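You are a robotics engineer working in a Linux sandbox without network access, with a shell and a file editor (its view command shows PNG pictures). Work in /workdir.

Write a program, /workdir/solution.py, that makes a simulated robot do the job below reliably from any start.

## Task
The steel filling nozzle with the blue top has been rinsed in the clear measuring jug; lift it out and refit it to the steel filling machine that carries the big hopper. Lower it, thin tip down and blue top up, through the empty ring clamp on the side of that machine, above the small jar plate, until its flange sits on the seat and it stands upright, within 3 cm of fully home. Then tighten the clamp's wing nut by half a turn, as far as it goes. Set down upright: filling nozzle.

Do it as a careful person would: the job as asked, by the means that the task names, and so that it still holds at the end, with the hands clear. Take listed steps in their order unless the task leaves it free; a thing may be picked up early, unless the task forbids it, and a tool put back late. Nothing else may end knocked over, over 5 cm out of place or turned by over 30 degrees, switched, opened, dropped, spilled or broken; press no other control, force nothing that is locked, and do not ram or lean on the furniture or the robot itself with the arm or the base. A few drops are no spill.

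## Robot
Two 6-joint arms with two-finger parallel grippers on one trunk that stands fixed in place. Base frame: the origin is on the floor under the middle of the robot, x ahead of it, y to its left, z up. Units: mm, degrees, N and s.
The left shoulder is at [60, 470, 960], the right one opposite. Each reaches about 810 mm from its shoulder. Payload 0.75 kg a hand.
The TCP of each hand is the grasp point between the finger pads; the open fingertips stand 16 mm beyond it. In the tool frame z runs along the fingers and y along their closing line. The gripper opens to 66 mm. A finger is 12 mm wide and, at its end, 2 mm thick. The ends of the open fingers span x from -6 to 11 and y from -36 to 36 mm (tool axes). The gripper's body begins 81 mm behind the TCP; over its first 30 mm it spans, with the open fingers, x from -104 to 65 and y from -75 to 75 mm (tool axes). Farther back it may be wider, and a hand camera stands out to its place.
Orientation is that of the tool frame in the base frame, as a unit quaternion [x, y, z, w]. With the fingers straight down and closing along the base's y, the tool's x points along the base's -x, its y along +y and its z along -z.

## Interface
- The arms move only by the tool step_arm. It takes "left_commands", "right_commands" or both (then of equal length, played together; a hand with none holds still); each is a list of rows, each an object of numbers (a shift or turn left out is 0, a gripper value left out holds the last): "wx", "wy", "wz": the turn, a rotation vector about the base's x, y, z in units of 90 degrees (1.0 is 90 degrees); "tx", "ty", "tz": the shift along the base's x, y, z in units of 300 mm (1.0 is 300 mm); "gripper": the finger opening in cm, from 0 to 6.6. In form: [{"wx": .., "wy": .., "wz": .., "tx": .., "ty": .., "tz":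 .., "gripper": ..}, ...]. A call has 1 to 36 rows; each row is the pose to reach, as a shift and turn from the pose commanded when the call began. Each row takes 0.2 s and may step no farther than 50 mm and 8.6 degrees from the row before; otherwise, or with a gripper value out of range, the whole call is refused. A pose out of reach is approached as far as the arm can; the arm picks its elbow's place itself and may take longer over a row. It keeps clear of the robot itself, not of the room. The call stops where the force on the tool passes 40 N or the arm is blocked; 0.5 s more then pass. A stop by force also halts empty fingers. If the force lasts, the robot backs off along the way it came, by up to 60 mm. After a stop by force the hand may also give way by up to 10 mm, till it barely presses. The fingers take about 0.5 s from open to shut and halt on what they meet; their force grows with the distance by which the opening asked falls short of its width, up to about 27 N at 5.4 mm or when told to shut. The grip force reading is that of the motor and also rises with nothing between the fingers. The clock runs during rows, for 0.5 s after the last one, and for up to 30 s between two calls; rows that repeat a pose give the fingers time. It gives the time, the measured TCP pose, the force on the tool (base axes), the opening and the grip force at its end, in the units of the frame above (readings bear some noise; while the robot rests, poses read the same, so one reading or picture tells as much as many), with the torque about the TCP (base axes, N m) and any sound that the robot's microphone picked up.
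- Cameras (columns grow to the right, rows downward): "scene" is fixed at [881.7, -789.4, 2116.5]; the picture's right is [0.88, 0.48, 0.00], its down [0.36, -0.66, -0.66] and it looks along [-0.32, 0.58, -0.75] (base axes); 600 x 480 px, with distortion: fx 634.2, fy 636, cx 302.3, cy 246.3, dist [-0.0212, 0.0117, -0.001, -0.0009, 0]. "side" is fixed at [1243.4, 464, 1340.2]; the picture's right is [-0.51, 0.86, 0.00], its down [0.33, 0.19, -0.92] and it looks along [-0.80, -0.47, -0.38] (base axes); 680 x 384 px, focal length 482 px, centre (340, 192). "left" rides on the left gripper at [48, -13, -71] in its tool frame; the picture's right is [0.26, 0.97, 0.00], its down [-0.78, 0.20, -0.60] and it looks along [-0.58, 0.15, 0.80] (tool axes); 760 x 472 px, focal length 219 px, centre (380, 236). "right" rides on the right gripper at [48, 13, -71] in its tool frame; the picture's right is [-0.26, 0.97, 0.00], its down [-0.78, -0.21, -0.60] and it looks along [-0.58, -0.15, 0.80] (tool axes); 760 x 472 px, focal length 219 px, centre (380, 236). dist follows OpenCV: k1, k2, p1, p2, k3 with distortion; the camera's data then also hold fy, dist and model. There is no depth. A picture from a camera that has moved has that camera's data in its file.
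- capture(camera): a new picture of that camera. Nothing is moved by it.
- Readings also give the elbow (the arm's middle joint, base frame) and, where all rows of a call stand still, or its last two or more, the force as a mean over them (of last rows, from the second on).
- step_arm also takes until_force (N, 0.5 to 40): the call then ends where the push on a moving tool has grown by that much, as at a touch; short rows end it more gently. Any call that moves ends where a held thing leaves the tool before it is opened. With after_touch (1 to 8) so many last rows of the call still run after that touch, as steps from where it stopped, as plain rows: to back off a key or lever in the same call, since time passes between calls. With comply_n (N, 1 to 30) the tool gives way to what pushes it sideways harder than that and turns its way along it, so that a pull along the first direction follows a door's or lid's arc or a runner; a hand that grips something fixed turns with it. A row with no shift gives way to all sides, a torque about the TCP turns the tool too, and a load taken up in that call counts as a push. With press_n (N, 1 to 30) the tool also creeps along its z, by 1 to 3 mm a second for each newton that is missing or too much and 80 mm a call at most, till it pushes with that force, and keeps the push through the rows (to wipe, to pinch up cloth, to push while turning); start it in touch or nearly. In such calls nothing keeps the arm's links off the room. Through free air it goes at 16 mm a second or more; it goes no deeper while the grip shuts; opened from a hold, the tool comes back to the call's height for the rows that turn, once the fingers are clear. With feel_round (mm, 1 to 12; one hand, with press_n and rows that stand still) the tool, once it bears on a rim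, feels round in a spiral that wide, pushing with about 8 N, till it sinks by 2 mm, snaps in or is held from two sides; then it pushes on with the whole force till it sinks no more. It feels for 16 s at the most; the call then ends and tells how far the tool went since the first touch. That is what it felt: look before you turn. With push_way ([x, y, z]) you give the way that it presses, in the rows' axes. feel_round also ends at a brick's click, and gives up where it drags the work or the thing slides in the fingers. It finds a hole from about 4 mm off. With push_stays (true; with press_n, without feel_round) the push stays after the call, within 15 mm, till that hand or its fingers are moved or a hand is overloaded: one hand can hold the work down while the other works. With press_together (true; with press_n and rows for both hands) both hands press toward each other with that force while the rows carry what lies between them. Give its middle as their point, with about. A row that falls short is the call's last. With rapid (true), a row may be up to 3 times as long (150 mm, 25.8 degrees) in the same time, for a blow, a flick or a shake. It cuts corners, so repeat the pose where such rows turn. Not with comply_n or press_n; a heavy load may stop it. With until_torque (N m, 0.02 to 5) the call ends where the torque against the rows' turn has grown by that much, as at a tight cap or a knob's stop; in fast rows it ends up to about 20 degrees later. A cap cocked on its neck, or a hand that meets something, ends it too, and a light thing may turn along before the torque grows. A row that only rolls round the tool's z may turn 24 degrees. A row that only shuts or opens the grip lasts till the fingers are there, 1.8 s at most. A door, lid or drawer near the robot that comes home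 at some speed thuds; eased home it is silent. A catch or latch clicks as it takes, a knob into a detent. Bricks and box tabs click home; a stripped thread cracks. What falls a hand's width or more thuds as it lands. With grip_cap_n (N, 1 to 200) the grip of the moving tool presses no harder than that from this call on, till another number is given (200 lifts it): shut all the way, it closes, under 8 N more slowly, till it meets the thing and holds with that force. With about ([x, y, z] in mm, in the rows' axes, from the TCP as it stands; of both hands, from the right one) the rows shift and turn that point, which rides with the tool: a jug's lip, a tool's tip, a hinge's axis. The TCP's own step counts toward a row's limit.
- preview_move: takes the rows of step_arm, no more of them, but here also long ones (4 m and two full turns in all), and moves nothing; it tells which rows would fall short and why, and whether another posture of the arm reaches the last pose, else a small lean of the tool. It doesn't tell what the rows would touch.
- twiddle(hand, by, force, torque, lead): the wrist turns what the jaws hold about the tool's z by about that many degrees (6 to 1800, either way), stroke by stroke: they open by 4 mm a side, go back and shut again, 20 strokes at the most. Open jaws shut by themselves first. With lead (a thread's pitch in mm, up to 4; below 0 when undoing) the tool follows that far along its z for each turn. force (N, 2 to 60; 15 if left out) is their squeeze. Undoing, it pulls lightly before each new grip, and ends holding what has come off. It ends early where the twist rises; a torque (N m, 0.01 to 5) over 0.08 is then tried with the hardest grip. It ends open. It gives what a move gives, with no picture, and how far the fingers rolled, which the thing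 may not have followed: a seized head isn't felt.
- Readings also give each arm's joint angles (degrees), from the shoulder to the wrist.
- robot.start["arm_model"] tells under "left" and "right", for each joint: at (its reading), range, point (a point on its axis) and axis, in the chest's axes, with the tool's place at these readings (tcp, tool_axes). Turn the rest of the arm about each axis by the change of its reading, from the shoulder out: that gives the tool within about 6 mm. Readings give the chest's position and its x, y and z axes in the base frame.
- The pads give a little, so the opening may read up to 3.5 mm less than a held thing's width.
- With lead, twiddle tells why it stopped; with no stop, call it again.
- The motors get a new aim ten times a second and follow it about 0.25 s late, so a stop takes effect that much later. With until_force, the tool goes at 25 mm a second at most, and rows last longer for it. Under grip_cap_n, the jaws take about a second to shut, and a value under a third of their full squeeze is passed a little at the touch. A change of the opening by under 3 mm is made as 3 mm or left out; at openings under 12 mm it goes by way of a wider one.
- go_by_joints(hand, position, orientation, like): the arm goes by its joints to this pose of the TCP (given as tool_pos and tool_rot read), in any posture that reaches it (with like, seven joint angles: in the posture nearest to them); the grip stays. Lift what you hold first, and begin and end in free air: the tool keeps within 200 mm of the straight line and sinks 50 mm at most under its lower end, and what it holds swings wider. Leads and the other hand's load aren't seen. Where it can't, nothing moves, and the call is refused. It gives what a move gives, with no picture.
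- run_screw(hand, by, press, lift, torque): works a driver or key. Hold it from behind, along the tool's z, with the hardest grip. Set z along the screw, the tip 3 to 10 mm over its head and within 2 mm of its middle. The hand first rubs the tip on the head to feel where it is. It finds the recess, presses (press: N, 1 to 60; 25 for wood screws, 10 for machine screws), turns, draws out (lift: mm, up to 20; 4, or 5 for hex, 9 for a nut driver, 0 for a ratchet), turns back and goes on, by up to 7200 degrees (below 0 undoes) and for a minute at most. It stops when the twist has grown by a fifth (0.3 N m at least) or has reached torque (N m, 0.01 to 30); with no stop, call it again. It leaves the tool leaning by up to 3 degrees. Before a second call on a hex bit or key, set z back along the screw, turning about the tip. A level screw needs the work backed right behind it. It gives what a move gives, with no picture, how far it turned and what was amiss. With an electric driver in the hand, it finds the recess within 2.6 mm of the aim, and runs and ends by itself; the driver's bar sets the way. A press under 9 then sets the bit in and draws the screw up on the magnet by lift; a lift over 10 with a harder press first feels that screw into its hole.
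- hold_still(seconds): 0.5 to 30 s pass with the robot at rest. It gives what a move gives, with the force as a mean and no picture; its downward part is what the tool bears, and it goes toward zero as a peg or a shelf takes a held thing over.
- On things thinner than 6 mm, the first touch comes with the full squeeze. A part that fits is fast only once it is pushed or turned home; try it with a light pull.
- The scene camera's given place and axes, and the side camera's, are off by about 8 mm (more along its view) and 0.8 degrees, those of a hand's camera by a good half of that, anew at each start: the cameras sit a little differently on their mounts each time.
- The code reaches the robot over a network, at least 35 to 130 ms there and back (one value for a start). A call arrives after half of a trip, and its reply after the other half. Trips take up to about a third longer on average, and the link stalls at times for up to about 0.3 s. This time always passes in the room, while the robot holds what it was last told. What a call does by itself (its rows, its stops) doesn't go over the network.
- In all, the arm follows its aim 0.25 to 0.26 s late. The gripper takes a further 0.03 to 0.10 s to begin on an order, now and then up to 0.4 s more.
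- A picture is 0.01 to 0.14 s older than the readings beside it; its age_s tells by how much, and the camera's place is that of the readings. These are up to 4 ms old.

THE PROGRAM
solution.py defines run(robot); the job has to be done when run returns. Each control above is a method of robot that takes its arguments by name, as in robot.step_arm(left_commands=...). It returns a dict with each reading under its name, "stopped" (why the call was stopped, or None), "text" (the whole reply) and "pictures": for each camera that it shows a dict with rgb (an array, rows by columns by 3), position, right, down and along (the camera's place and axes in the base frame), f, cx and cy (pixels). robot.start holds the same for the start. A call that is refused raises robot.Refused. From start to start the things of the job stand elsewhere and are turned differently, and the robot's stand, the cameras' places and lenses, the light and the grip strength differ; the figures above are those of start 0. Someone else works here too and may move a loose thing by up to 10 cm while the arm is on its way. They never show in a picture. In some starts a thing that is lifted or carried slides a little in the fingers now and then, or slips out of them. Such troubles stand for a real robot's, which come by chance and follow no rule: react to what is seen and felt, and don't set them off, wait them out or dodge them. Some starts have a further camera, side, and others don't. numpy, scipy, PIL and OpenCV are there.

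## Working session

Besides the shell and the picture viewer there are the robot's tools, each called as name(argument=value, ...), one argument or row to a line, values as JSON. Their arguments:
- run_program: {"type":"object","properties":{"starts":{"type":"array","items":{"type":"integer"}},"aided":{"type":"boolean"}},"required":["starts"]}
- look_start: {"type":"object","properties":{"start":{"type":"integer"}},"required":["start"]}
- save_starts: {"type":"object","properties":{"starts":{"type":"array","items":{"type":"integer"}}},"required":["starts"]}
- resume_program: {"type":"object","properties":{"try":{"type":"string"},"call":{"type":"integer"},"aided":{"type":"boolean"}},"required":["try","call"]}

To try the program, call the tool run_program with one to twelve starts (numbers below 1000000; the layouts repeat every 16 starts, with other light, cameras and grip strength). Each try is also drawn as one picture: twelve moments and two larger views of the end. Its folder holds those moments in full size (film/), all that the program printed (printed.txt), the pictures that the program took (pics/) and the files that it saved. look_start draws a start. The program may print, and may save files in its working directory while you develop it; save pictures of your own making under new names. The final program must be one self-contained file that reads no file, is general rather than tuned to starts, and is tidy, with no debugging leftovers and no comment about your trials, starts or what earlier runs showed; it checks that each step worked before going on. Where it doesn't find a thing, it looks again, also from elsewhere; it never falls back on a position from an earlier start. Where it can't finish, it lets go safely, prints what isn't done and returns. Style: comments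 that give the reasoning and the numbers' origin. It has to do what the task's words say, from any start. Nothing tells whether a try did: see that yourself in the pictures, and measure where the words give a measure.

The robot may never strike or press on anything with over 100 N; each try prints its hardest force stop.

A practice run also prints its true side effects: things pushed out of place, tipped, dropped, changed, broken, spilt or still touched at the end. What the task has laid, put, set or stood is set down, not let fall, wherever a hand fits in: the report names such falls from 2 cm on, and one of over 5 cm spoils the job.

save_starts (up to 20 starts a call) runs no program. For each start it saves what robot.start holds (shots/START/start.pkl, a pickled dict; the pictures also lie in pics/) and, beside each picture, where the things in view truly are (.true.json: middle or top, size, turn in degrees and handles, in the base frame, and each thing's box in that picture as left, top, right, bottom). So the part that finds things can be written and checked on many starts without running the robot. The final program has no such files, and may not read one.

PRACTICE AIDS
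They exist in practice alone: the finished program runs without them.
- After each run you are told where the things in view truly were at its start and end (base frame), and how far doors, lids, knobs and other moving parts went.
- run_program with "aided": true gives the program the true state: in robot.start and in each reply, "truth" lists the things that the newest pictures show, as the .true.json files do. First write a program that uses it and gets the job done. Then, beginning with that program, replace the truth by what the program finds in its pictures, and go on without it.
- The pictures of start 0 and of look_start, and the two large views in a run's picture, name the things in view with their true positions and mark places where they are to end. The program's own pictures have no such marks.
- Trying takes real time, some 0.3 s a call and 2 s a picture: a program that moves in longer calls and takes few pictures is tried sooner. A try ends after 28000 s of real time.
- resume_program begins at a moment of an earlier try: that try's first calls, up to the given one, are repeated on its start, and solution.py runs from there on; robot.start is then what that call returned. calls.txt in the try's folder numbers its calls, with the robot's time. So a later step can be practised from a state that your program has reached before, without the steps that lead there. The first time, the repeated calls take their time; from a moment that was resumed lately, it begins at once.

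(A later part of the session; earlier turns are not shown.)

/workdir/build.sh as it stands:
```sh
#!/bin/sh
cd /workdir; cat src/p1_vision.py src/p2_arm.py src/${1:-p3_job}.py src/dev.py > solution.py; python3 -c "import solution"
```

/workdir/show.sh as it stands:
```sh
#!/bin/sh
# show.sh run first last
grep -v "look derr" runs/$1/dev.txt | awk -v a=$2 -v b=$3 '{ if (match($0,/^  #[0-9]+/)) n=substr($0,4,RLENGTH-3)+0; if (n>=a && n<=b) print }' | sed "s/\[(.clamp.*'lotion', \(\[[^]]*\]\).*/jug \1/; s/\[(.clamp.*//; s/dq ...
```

run_program(
  starts=[0,2,3,4,14,1],
  aided=true,
)

```text
start 0: the program ran to its end; ended at 161 s after 103 calls; force stops 0; side effects: none; picture: runs/036_start0/film.png
truly, at the start (base frame, mm): wide filling nozzle middle [475.0, 53.0, 968.0], turned -90.0 degrees; nozzle holder top [750.0, 320.0, 918.0], turned -90.0 degrees; clamp wing nut middle [724.0, 272.0, 1023.0], turned to 180.0 degrees (shut 0.0, open 180.0); lotion jug middle [475.0, 38.0, 920.0], turned -90.0 degrees
truly, at the end (base frame, mm): wide filling nozzle middle [750.0, 320.0, 1044.0], turned 19.0 degrees; nozzle holder top [750.0, 320.0, 918.0], turned -90.0 degrees; clamp wing nut middle [724.0, 272.0, 1023.0], turned to -0.0 degrees (shut 0.0, open 180.0); nozzle clamp middle [733.0, 310.0, 1024.0], turned to -0.0 degrees (shut 0.0, open 40.0); rear clamp half middle [767.0, 310.0, 1024.0], turned to -0.0 degrees (shut 0.0, open 40.0); fill button middle [675.0, 480.0, 951.0], slid to -0.0 (shut 0.0, open 3.0); purge cup middle [850.0, 210.0, 876.0], turned -90.0 degrees; lotion jug middle [476.0, 39.0, 920.0], turned -90.0 degrees; hopper lid middle [850.0, 475.0, 1282.0], turned -90.0 degrees; open cream jar middle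 [645.0, 10.0, 868.0], turned -40.0 degrees; dose dial middle [675.0, 610.0, 955.0], turned to 120.0 degrees (shut 0.0, open 120.0); seals drawer middle [502.0, 130.0, 738.0], slid to 0.0 (shut 0.0, open 340.0); fine filling nozzle middle [1005.0, 410.0, 974.0], turned -90.0 degrees; open cream jar middle [660.0, -75.0, 868.0], turned -15.0 degrees
truly, parts that move: clamp wing nut turns from 0 (shut) to 180 (open) degrees: 180 at the start, -0 to 180 on the way, -0 at the end; nozzle clamp turns from 0 (shut) to 40 (open) degrees: 0 at the start, 0 to 0.3 on the way, -0 at the end; rear clamp half turns from 0 (shut) to 40 (open) degrees: 0 at the start, 0 to 0.3 on the way, -0 at the end; fill button slides from 0 (shut) to 3 (open) mm: -0 at the start, -0 to -0 on the way, -0 at the end; dose dial turns from 0 (shut) to 120 (open) degrees: 120 at the start, 120 to 120 on the way, 120 at the end; seals drawer slides from 0 (shut) to 340 (open) mm: 0 at the start, 0 to 0 on the way, 0 at the end; filler piston slides from 0 (shut) to 40 (open) mm: -0 at the start, -0 to -0 on the way, -0 at the end
#19 PRACTICE slant 11
#23 nozzle not seen
#23 slid [-31.5   0.3 -15.9] 0.4 deg tip [448.5  42.9 847.1]
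#25 nozzle not seen
#25 stand from #23 lean 3.3
#25 Putting the nozzle back for a fresh grip: the nozzle has shifted too far in the fingers.
#27 nozzle not seen
#30 nozzle not seen
#30 stand from #27 lean 12.1
#36 nozzle moved [-38.9  -9.1 -19.5] lean 28
#50 stand from #46 lean 3.4
#62 insert with held [41.   0.4 -9.7] [ 0.2 -8.9] w 23.3
#101 stroke from #87 (180, np.True_)
#103 Done: the nozzle stands in the ring clamp, and the wing nut is at its stop.
#103 calls 103 real 268 s

start 2: the program ran to its end; ended at 119 s after 80 calls; force stops 0; side effects: none; picture: runs/036_start2/film.png
truly, at the start (base frame, mm): wide filling nozzle middle [382.0, 170.0, 968.0], turned -90.0 degrees; nozzle holder top [700.0, 370.0, 918.0], turned -90.0 degrees; clamp wing nut middle [674.0, 322.0, 1023.0], turned to 180.0 degrees (shut 0.0, open 180.0); lotion jug middle [382.0, 155.0, 920.0], turned -90.0 degrees; nozzle clamp middle [683.0, 360.0, 1024.0], turned to 0.0 degrees (shut 0.0, open 40.0); fill button middle [625.0, 530.0, 951.0], slid to -0.0 (shut 0.0, open 3.0); check scale tare button middle [579.0, -610.0, 867.0], slid to -0.0 (shut 0.0, open 2.0); rear clamp half middle [717.0, 360.0, 1024.0], turned to 0.0 degrees (shut 0.0, open 40.0); jar puck middle [630.0, -375.0, 892.0], turned -87.0 degrees
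truly, at the end (base frame, mm): wide filling nozzle middle [699.0, 370.0, 1044.0], turned -87.0 degrees; nozzle holder top [700.0, 370.0, 918.0], turned -90.0 degrees; clamp wing nut middle [674.0, 322.0, 1023.0], turned to -0.0 degrees (shut 0.0, open 180.0); nozzle clamp middle [683.0, 360.0, 1024.0], turned to 0.1 degrees (shut 0.0, open 40.0); rear clamp half middle [717.0, 360.0, 1024.0], turned to 0.1 degrees (shut 0.0, open 40.0); fill button middle [625.0, 530.0, 951.0], slid to -0.0 (shut 0.0, open 3.0); lotion jug middle [382.0, 155.0, 920.0], turned -90.0 degrees; purge cup middle [800.0, 260.0, 876.0], turned -90.0 degrees; hopper lid middle [800.0, 525.0, 1282.0], turned -90.0 degrees; open cream jar middle [595.0, 60.0, 868.0], turned -40.0 degrees; dose dial middle [625.0, 660.0, 955.0], turned to 120.0 degrees (shut 0.0, open 120.0); fine filling nozzle middle [955.0, 460.0, 974.0], turned -90.0 degrees; open cream jar middle [610.0, -25.0, 868.0], turned -15.0 degrees; check scale tare button middle [579.0, -610.0, 867.0], slid to -0.0 (shut 0.0, open 2.0); jar puck middle [630.0, -375.0, 892.0], turned -87.0 degrees
truly, parts that move: clamp wing nut turns from 0 (shut) to 180 (open) degrees: 180 at the start, -0 to 180 on the way, -0 at the end; nozzle clamp turns from 0 (shut) to 40 (open) degrees: 0 at the start, 0 to 0.4 on the way, 0.1 at the end; fill button slides from 0 (shut) to 3 (open) mm: -0 at the start, -0 to -0 on the way, -0 at the end; check scale tare button slides from 0 (shut) to 2 (open) mm: -0 at the start, -0 to -0 on the way, -0 at the end; rear clamp half turns from 0 (shut) to 40 (open) degrees: 0 at the start, 0 to 0.4 on the way, 0.1 at the end; dose dial turns from 0 (shut) to 120 (open) degrees: 120 at the start, 120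 to 120 on the way, 120 at the end; seals drawer slides from 0 (shut) to 340 (open) mm: 0 at the start, 0 to 0 on the way, 0 at the end; filler piston slides from 0 (shut) to 40 (open) mm: -0 at the start, -0 to -0 on the way, -0 at the end
#14 PRACTICE slant 12
#16 slid [ 2.3 -2.2  1.9] 0.8 deg tip [385.9 167.5 849.4]
#18 slid [-21.    0.6  -0.7] 2.0 deg tip [385.1 167.2 849.7]
#20 stand from #18 lean 1.0
#24 slide_grip from #20 held [40.5  0.3 -3.8] [0.5 0. ] lean 2.3
#34 slid [-4.9 -0.2 -3.7] 1.6 deg tip [386.3 168.  972.5]
#36 insert with held [35.5 -0.4 -7.8] [-0.5 -1.8] w 22.6
#46 lower_to from #44 CAUGHT [-2.6  2.6 -4.4]
#78 stroke from #64 (180, np.True_)
#80 Done: the nozzle stands in the ring clamp, and the wing nut is at its stop.
#80 calls 80 real 229 s

start 3: the program ran to its end; ended at 125 s after 83 calls; force stops 0; side effects: none; picture: runs/036_start3/film.png
truly, at the start (base frame, mm): wide filling nozzle middle [314.0, -80.0, 968.0], turned -90.0 degrees; nozzle holder top [650.0, 120.0, 918.0], turned -90.0 degrees; clamp wing nut middle [624.0, 72.0, 1023.0], turned to 180.0 degrees (shut 0.0, open 180.0); jar cap middle [545.0, -475.0, 886.0], turned -50.0 degrees; fill button middle [575.0, 280.0, 951.0], slid to -0.0 (shut 0.0, open 3.0); nozzle clamp middle [633.0, 110.0, 1024.0], turned to 0.0 degrees (shut 0.0, open 40.0); jar cap middle [555.0, -390.0, 886.0], turned -90.0 degrees; lotion jug middle [314.0, -95.0, 920.0], turned -90.0 degrees; filled cream jar middle [545.0, -475.0, 868.0], turned -50.0 degrees; filled cream jar middle [555.0, -390.0, 868.0], turned -90.0 degrees; rear clamp half middle [667.0, 110.0, 1024.0], turned to 0.0 degrees (shut 0.0, open 40.0); dose dial middle [575.0, 410.0, 955.0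], turned to 120.0 degrees (shut 0.0, open 120.0); jar puck middle [580.0, -625.0, 892.0], turned -87.0 degrees; open cream jar middle [560.0, -275.0, 868.0], turned -15.0 degrees
truly, at the end (base frame, mm): wide filling nozzle middle [649.0, 119.0, 1044.0], turned -87.0 degrees; nozzle holder top [650.0, 120.0, 918.0], turned -90.0 degrees; clamp wing nut middle [624.0, 72.0, 1023.0], turned to -0.0 degrees (shut 0.0, open 180.0); nozzle clamp middle [633.0, 110.0, 1024.0], turned to 0.0 degrees (shut 0.0, open 40.0); rear clamp half middle [667.0, 110.0, 1024.0], turned to 0.0 degrees (shut 0.0, open 40.0); hopper lid middle [750.0, 275.0, 1282.0], turned -90.0 degrees; fill button middle [575.0, 280.0, 951.0], slid to -0.0 (shut 0.0, open 3.0); dose dial middle [575.0, 410.0, 955.0], turned to 120.0 degrees (shut 0.0, open 120.0); jar cap middle [545.0, -475.0, 886.0], turned -50.0 degrees; jar cap middle [555.0, -390.0, 886.0], turned -90.0 degrees; purge cup middle [750.0, 10.0, 876.0], turned -90.0 degrees; filled cream jar middle [545.0, -475.0, 868.0], turned -50.0 degrees; fine filling nozzle middle [905.0, 210.0, 974.0], turned -90.0 degrees; filled cream jar middle [555.0, -390.0, 868.0], turned -90.0 degrees; jar puck middle [580.0, -625.0, 892.0], turned -87.0 degrees; lotion jug middle [314.0, -95.0, 920.0], turned -90.0 degrees
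truly, parts that move: clamp wing nut turns from 0 (shut) to 180 (open) degrees: 180 at the start, -0 to 180 on the way, -0 at the end; fill button slides from 0 (shut) to 3 (open) mm: -0 at the start, -0 to -0 on the way, -0 at the end; nozzle clamp turns from 0 (shut) to 40 (open) degrees: 0 at the start, 0 to 0.6 on the way, 0 at the end; rear clamp half turns from 0 (shut) to 40 (open) degrees: 0 at the start, 0 to 0.6 on the way, 0 at the end; dose dial turns from 0 (shut) to 120 (open) degrees: 120 at the start, 120 to 120 on the way, 120 at the end; filler piston slides from 0 (shut) to 40 (open) mm: -0 at the start, -0 to -0 on the way, -0 at the end; seals drawer slides from 0 (shut) to 340 (open) mm: 0 at the start, 0 to 0 on the way, 0 at the end
#15 PRACTICE slant 13
#17 slid [1.8 2.5 1.8] 0.7 deg tip [308.2 -77.9 852.8]
#29 insert with held [49.3  3.2 -9.5] [  1.4 -13.1] w 28.3
#43 lower_to from #41 CAUGHT [-4.4 -0.3 -2.3]
#78 stroke from #63 (180, np.True_)
#83 Done: the nozzle stands in the ring clamp, and the wing nut is at its stop.
#83 calls 83 real 221 s

start 4: the program ran to its end; ended at 115 s after 74 calls; force stops 0; side effects: none; picture: runs/036_start4/film.png
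truly, at the start (base frame, mm): wide filling nozzle middle [375.0, -198.0, 968.0], turned -90.0 degrees; nozzle holder top [650.0, -80.0, 918.0], turned -90.0 degrees; clamp wing nut middle [624.0, -128.0, 1023.0], turned to 180.0 degrees (shut 0.0, open 180.0); lotion jug middle [375.0, -213.0, 920.0], turned -90.0 degrees; filler power switch middle [575.0, 340.0, 955.0], turned to 90.0 degrees (shut 0.0, open 90.0); nozzle clamp middle [633.0, -90.0, 1024.0], turned to 0.0 degrees (shut 0.0, open 40.0); rear clamp half middle [667.0, -90.0, 1024.0], turned to 0.0 degrees (shut 0.0, open 40.0); dose dial middle [575.0, 210.0, 955.0], turned to 120.0 degrees (shut 0.0, open 120.0); fill button middle [575.0, 80.0, 951.0], slid to -0.0 (shut 0.0, open 3.0); open cream jar middle [545.0, -390.0, 868.0], turned -40.0 degrees; seals drawer middle [402.0, -270.0, 738.0], slid to 0.0 (shut 0.0, open 340.0)
truly, at the end (base frame, mm): wide filling nozzle middle [651.0, -81.0, 1044.0], turned -71.0 degrees; nozzle holder top [650.0, -80.0, 918.0], turned -90.0 degrees; clamp wing nut middle [624.0, -128.0, 1023.0], turned to -0.0 degrees (shut 0.0, open 180.0); nozzle clamp middle [633.0, -90.0, 1024.0], turned to 0.0 degrees (shut 0.0, open 40.0); rear clamp half middle [667.0, -90.0, 1024.0], turned to 0.0 degrees (shut 0.0, open 40.0); lotion jug middle [375.0, -213.0, 920.0], turned -90.0 degrees; fill button middle [575.0, 80.0, 951.0], slid to -0.0 (shut 0.0, open 3.0); purge cup middle [750.0, -190.0, 876.0], turned -90.0 degrees; hopper lid middle [750.0, 75.0, 1282.0], turned -90.0 degrees; open cream jar middle [545.0, -390.0, 868.0], turned -40.0 degrees; filler power switch middle [575.0, 340.0, 955.0], turned to 90.0 degrees (shut 0.0, open 90.0); dose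 dial middle [575.0, 210.0, 955.0], turned to 120.0 degrees (shut 0.0, open 120.0); fine filling nozzle middle [905.0, 10.0, 974.0], turned -90.0 degrees
truly, parts that move: clamp wing nut turns from 0 (shut) to 180 (open) degrees: 180 at the start, -0 to 180 on the way, -0 at the end; filler power switch turns from 0 (shut) to 90 (open) degrees: 90 at the start, 90 to 90 on the way, 90 at the end; nozzle clamp turns from 0 (shut) to 40 (open) degrees: 0 at the start, 0 to 0.4 on the way, 0 at the end; rear clamp half turns from 0 (shut) to 40 (open) degrees: 0 at the start, 0 to 0.4 on the way, 0 at the end; dose dial turns from 0 (shut) to 120 (open) degrees: 120 at the start, 120 to 120 on the way, 120 at the end; fill button slides from 0 (shut) to 3 (open) mm: -0 at the start, -0 to -0 on the way, -0 at the end; seals drawer slides from 0 (shut) to 340 (open) mm: 0 at the start, 0 to 0 on the way, 0 at the end; filler piston slides from 0 (shut) to 40 (open) mm: -0 at the start, -0 to -0 on the way, -0 at the end
#15 PRACTICE slant 15
#29 insert with held [ 45.8  -0.6 -14.9] [ -0.1 -15.3] w 26.2
#40 lower_to from #38 CAUGHT [ 4.3 -0.5 -4.2]
#72 stroke from #59 (180, np.True_)
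#74 Done: the nozzle stands in the ring clamp, and the wing nut is at its stop.
#74 calls 74 real 202 s

start 14: the program ran to its end; ended at 100 s after 64 calls; force stops 0; side effects: none; picture: runs/036_start14/film.png
truly, at the start (base frame, mm): wide filling nozzle middle [375.0, -622.0, 968.0], turned -90.0 degrees; nozzle holder top [650.0, -480.0, 918.0], turned -90.0 degrees; clamp wing nut middle [624.0, -528.0, 1023.0], turned to 180.0 degrees (shut 0.0, open 180.0); lotion jug middle [375.0, -637.0, 920.0], turned -90.0 degrees; nozzle clamp middle [633.0, -490.0, 1024.0], turned to 0.0 degrees (shut 0.0, open 40.0); fill button middle [575.0, -320.0, 951.0], slid to -0.0 (shut 0.0, open 3.0); rear clamp half middle [667.0, -490.0, 1024.0], turned to 0.0 degrees (shut 0.0, open 40.0); dose dial middle [575.0, -190.0, 955.0], turned to 120.0 degrees (shut 0.0, open 120.0)
truly, at the end (base frame, mm): wide filling nozzle middle [650.0, -481.0, 1044.0], turned -82.0 degrees; nozzle holder top [650.0, -480.0, 918.0], turned -90.0 degrees; clamp wing nut middle [624.0, -528.0, 1023.0], turned to -0.0 degrees (shut 0.0, open 180.0); nozzle clamp middle [633.0, -490.0, 1024.0], turned to 0.0 degrees (shut 0.0, open 40.0); rear clamp half middle [667.0, -490.0, 1024.0], turned to 0.0 degrees (shut 0.0, open 40.0); lotion jug middle [375.0, -637.0, 920.0], turned -90.0 degrees; fill button middle [575.0, -320.0, 951.0], slid to -0.0 (shut 0.0, open 3.0); purge cup middle [750.0, -590.0, 876.0], turned -90.0 degrees; hopper lid middle [750.0, -325.0, 1282.0], turned -90.0 degrees; open cream jar middle [545.0, -790.0, 868.0], turned -40.0 degrees; dose dial middle [575.0, -190.0, 955.0], turned to 120.0 degrees (shut 0.0, open 120.0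); fine filling nozzle middle [905.0, -390.0, 974.0], turned -90.0 degrees; open cream jar middle [560.0, -875.0, 868.0], turned -15.0 degrees
truly, parts that move: clamp wing nut turns from 0 (shut) to 180 (open) degrees: 180 at the start, -0 to 180 on the way, -0 at the end; nozzle clamp turns from 0 (shut) to 40 (open) degrees: 0 at the start, 0 to 0.5 on the way, 0 at the end; fill button slides from 0 (shut) to 3 (open) mm: -0 at the start, -0 to -0 on the way, -0 at the end; rear clamp half turns from 0 (shut) to 40 (open) degrees: 0 at the start, 0 to 0.5 on the way, 0 at the end; dose dial turns from 0 (shut) to 120 (open) degrees: 120 at the start, 120 to 120 on the way, 120 at the end; filler piston slides from 0 (shut) to 40 (open) mm: -0 at the start, -0 to -0 on the way, -0 at the end
#14 PRACTICE slant 10
#18 slid [-17.9   1.7   2.3] 1.0 deg tip [ 369.9 -625.1  852. ]
#28 insert with held [31.3  0.  -8.4] [  0.1 -10.9] w 23.5
#62 stroke from #49 (180, np.True_)
#64 Done: the nozzle stands in the ring clamp, and the wing nut is at its stop.
#64 calls 64 real 184 s

start 1: the program ran to its end; ended at 110 s after 75 calls; force stops 0; side effects: none; picture: runs/036_start1/film.png
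truly, at the start (base frame, mm): wide filling nozzle middle [469.0, -30.0, 968.0], turned -90.0 degrees; nozzle holder top [700.0, 170.0, 918.0], turned -90.0 degrees; clamp wing nut middle [674.0, 122.0, 1023.0], turned to 180.0 degrees (shut 0.0, open 180.0); lotion jug middle [469.0, -45.0, 920.0], turned -90.0 degrees; jar cap middle [595.0, -425.0, 886.0], turned -50.0 degrees; nozzle clamp middle [683.0, 160.0, 1024.0], turned to 0.0 degrees (shut 0.0, open 40.0); fill button middle [625.0, 330.0, 951.0], slid to -0.0 (shut 0.0, open 3.0); filled cream jar middle [595.0, -425.0, 868.0], turned -50.0 degrees; jar cap middle [605.0, -340.0, 886.0], turned -90.0 degrees; rear clamp half middle [717.0, 160.0, 1024.0], turned to 0.0 degrees (shut 0.0, open 40.0); jar puck middle [630.0, -575.0, 892.0], turned -87.0 degrees; filled cream jar middle [605.0, -340.0, 868.0], turned -90.0 degrees
truly, at the end (base frame, mm): wide filling nozzle middle [699.0, 171.0, 1044.0], turned -100.0 degrees; nozzle holder top [700.0, 170.0, 918.0], turned -90.0 degrees; clamp wing nut middle [673.0, 122.0, 1023.0], turned to -0.0 degrees (shut 0.0, open 180.0); nozzle clamp middle [682.0, 160.0, 1024.0], turned to 0.3 degrees (shut 0.0, open 40.0); rear clamp half middle [718.0, 160.0, 1024.0], turned to 0.3 degrees (shut 0.0, open 40.0); fill button middle [625.0, 330.0, 951.0], slid to -0.0 (shut 0.0, open 3.0); lotion jug middle [469.0, -45.0, 920.0], turned -90.0 degrees; purge cup middle [800.0, 60.0, 876.0], turned -90.0 degrees; hopper lid middle [800.0, 325.0, 1282.0], turned -90.0 degrees; open cream jar middle [595.0, -140.0, 868.0], turned -40.0 degrees; dose dial middle [625.0, 460.0, 955.0], turned to 120.0 degrees (shut 0.0, open 120.0); jar cap middle [595.0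, -425.0, 886.0], turned -50.0 degrees; seals drawer middle [452.0, -20.0, 738.0], slid to 0.0 (shut 0.0, open 340.0); fine filling nozzle middle [955.0, 260.0, 974.0], turned -90.0 degrees; filled cream jar middle [595.0, -425.0, 868.0], turned -50.0 degrees; open cream jar middle [610.0, -225.0, 868.0], turned -15.0 degrees
truly, parts that move: clamp wing nut turns from 0 (shut) to 180 (open) degrees: 180 at the start, -0 to 180 on the way, -0 at the end; nozzle clamp turns from 0 (shut) to 40 (open) degrees: 0 at the start, 0 to 0.4 on the way, 0.3 at the end; fill button slides from 0 (shut) to 3 (open) mm: -0 at the start, -0 to -0 on the way, -0 at the end; rear clamp half turns from 0 (shut) to 40 (open) degrees: 0 at the start, 0 to 0.4 on the way, 0.3 at the end; dose dial turns from 0 (shut) to 120 (open) degrees: 120 at the start, 120 to 120 on the way, 120 at the end; filler piston slides from 0 (shut) to 40 (open) mm: -0 at the start, -0 to -0 on the way, -0 at the end; seals drawer slides from 0 (shut) to 340 (open) mm: 0 at the start, 0 to 0 on the way, 0 at the end; filler power switch turns from 0 (shut) to 90 (open) degrees: 90 at the start, 90 to 90 on the way, 90 at the end
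#14 PRACTICE slant 12
#28 insert with held [ 46.3   1.1 -11.1] [  0.6 -12.7] w 25.7
#63 stroke from #51 (170, False)
#73 stroke from #63 (180, np.True_)
#75 Done: the nozzle stands in the ring clamp, and the wing nut is at its stop.
#75 calls 75 real 194 s
```

```bash
cd /workdir; ./show.sh 036_start1 50 76 | cut -c1-140; ./show.sh 036_start3 36 46 | grep -v "nozzle \[" | cut -c1-140
```

```text
  #50 t68 go [ 629.5  194.6 1132.3] err [ 1.1 -0.1  0.4] [-0.1  0.1 -0.1]  +-+--+ F[16 -9 -5] w65.6/0
      truth [699.0, 171.0, 1044.0] tilt 0 [928.0, 1160.0] jug [469.0, -45.0, 920.0]
     nozzle [ 705.   174.7 1160.2] [ 0.2 -0.1] 0.80 lean range 5
  #52 swing left [ 46.6  24.6  79.   88.  -46.   11.2] [ 581.3  128.7 1099.7] F[-10  12  -1] w65.6/0
  #53 fingers (40,) [ 581.5  128.5 1099.7] F[-10  12  -1] w39.6/0
  #54 t74 go [ 620.9  128.  1033.8] err [ 0.  -0.8 -2.8] [-0.1  0.4  0. ]  -+--++ F[-15  11   1] w39.6/0
  #55 t76 go [ 636.7  128.  1031.6] err [-0.6  0.1 -1.6] [-0.2  0.2  0.1]  -+-++- F[-16  13   1] w39.6/0
  #56 t77 go [ 656.6  128.  1028.8] err [-0.   0.6 -1.3] [-0.1  0.4  0.1]  -+-++- F[-17  12   1] w39.6/0
  #57 fingers (0,) [ 656.8  128.1 1025.7] F[-13  12   0] w6.6/33
  #58 t82 go [ 657.8  128.  1028.7] err [-0.5 -1.6 -0.3] [-0.2 -0.3 -0.1]  -+--+- F[-16   9   2] w5.9/33
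  #59 t86 go [ 657.8  128.  1028.7] err [-1.3 -4.7  0.2] [-0.9  0.4 -0.5]  ---++- F[  9  -6 -10] w6.0/33
  #60 t89 go [ 657.8  128.  1028.7] err [-2.8 -5.9 -2.1] [ 0.1  0.4 -1.1]  --+--- F[ 24 -19  -8] w6.5/33
  #61 t90 go [ 654.9  122.1 1026.5] err [-0.1 -0.  -0.1] [ 0.3 -0.2 -0.1]  --+--- F[ 29 -22  -7] w6.5/33
  #62 fingers (44,) [ 654.1  123.8 1029.8] F[ 15 -12  -5] w44.5/0
  #63 t93 go [ 625.9  128.  1033.1] err [-2.1 -0.6  1.6] [-0.1 -0.1 -0.3]  +-+--+ F[ 17 -14  -4] w44.5/0
stroke from #51 (170, False)
  #64 swing left [ 42.9  35.5  75.8  78.8 -43.4  32.6] [ 624.4  127.8 1024.5] F[-11   8   2] w44.5/0
  #65 fingers (40,) [ 624.5  127.7 1024.6] F[-8  8  2] w40.5/0
  #66 t98 go [ 620.9  128.  1033.8] err [ 0.7 -0.7  2. ] [-0.3 -0.2 -0.1]  +-+--+ F[ 17 -14  -4] w40.5/0
  #67 t100 go [ 636.7  128.  1031.6] err [ 0.4 -0.4 -0.4] [-0.3 -0.1  0. ]  -+-++- F[-15  13   2] w40.5/0
  #68 t101 go [ 656.5  128.  1028.8] err [-0.5  0.4 -0.7] [-0.2  0.2  0. ]  -+-++- F[-17  13   1] w40.5/0
  #69 fingers (0,) [ 656.2  127.3 1025.1] F[-21  16  -1] w6.5/32
  #70 t104 go [ 657.2  128.  1028.7] err [-0.9 -0.9 -3.1] [-2.2  0.4  0.3]  ----+- F[ -4   0 -11] w7.5/33
  #71 t106 go [ 656.3  127.1 1025.6] err [0.  0.  0.1] [-0.6  0.2  0.1]  ----+- F[ -1  -1 -10] w7.4/33
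  #72 fingers (44,) [ 656.4  126.9 1030.6] F[ 1 -2 -7] w44.4/0
  #73 t109 go [ 625.9  128.  1033.2] err [ 0.   0.5 -0.8] [-0.1 -0.3  0.1]  +-+--+ F[ 17 -16  -4] w44.4/0
stroke from #63 (180, np.True_)
  #74 t110 go [ 580.9  128.5 1102.4] err [ 0.2 -0.1  0.6] [-0.1 -0.3  0.1]  +-++-- F[ 16 -14  -1] w44.4/0
      truth [699.0, 171.0, 1044.0] tilt 0 [928.0, 1160.0] jug [469.0, -45.0, 920.0]
     nozzle [ 706.9  175.2 1161.6] [1.1 0.2] 0.68 lean range 5
Done: the nozzle stands in the ring clamp, and the wing nut is at its stop.
calls 75 real 194 s
  #36 t52 go [ 630.3  127.9 1206.1] err [-0.1  0.2 -1. ] [ 0.5 -0.2 -0. ]  -+-+-- F[-17  14 -10] w28.3/27
  #37 t53 go [ 630.3  127.9 1206.1] err [ 0.1  0.3 -0.9] [ 0.4 -0.2  0.1]  -+-+-- F[-16  12 -10] w28.3/27
  #38 t54 go [ 630.3  127.9 1206.1] err [ 0.4  0.5 -0.7] [ 0.3 -0.1 -0. ]  -+-+-- F[-19  15 -11] w28.3/27
  #39 t56 go [ 630.3  127.9 1206.1] err [0.5 0.2 0.5] [ 0.2 -0.2  0.1]  ++-+-- F[-18  17 -11] w28.3/27
  #40 t57 go [ 630.3  127.9 1206.1] err [ 0.2  0.3 -3.4] [0.3 0.5 0.1]  +-++-- F[ 24 -18   3] w28.3/27
      truth [640.0, 122.0, 1138.0] tilt 3 [1021.0, 1256.0] 
     ring [ 643.6  123.6 1019.7] vs guess [ 0.1 -0.  -0.5] 0.59
  #42 t59 go [ 639.   126.4 1180.4] err [-4.   1.  19.6] [-0.9 -1.8 -0.1]  -+-++- F[-19  14  -3] w28.3/27
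      truth [643.0, 121.0, 1136.0] tilt 2 [1019.0, 1253.0] 
lower_to from #41 CAUGHT [-4.4 -0.3 -2.3]
  #44 t62 go [ 623.   129.7 1235.9] err [ 1.3 -0.6  2. ] [-0.4 -0.2  0. ]  +---++ F[  5  -2 -10] w28.3/27
      truth [638.0, 121.0, 1173.0] tilt 7 [1055.0, 1292.0] 
     ring [ 643.7  123.7 1020.6] vs guess [0.1 0.  1. ] 0.74
  #46 t64 go [ 628.8  128.7 1220.5] err [ 1.2 -1.4 -0.5] [-0.1 -0.2 -0.1]  -+-++- F[-11  10  -6] w28.3/27
      truth [641.0, 120.0, 1155.0] tilt 5 [1036.0, 1273.0] 
     ring [ 643.7  123.9 1020.8] vs guess [0.  0.2 0.2] 0.67
```

```bash
cd /workdir; cp -r src src_036; ./build.sh; tail -3 solution.py
```

```text
_ins = Job.insert
def _ins2(s): print('insert with held', s.held.top, np.degrees(s.held.axis[1:]), 'w', s.arm.opening); _ins(s)
Job.insert = _ins2
```

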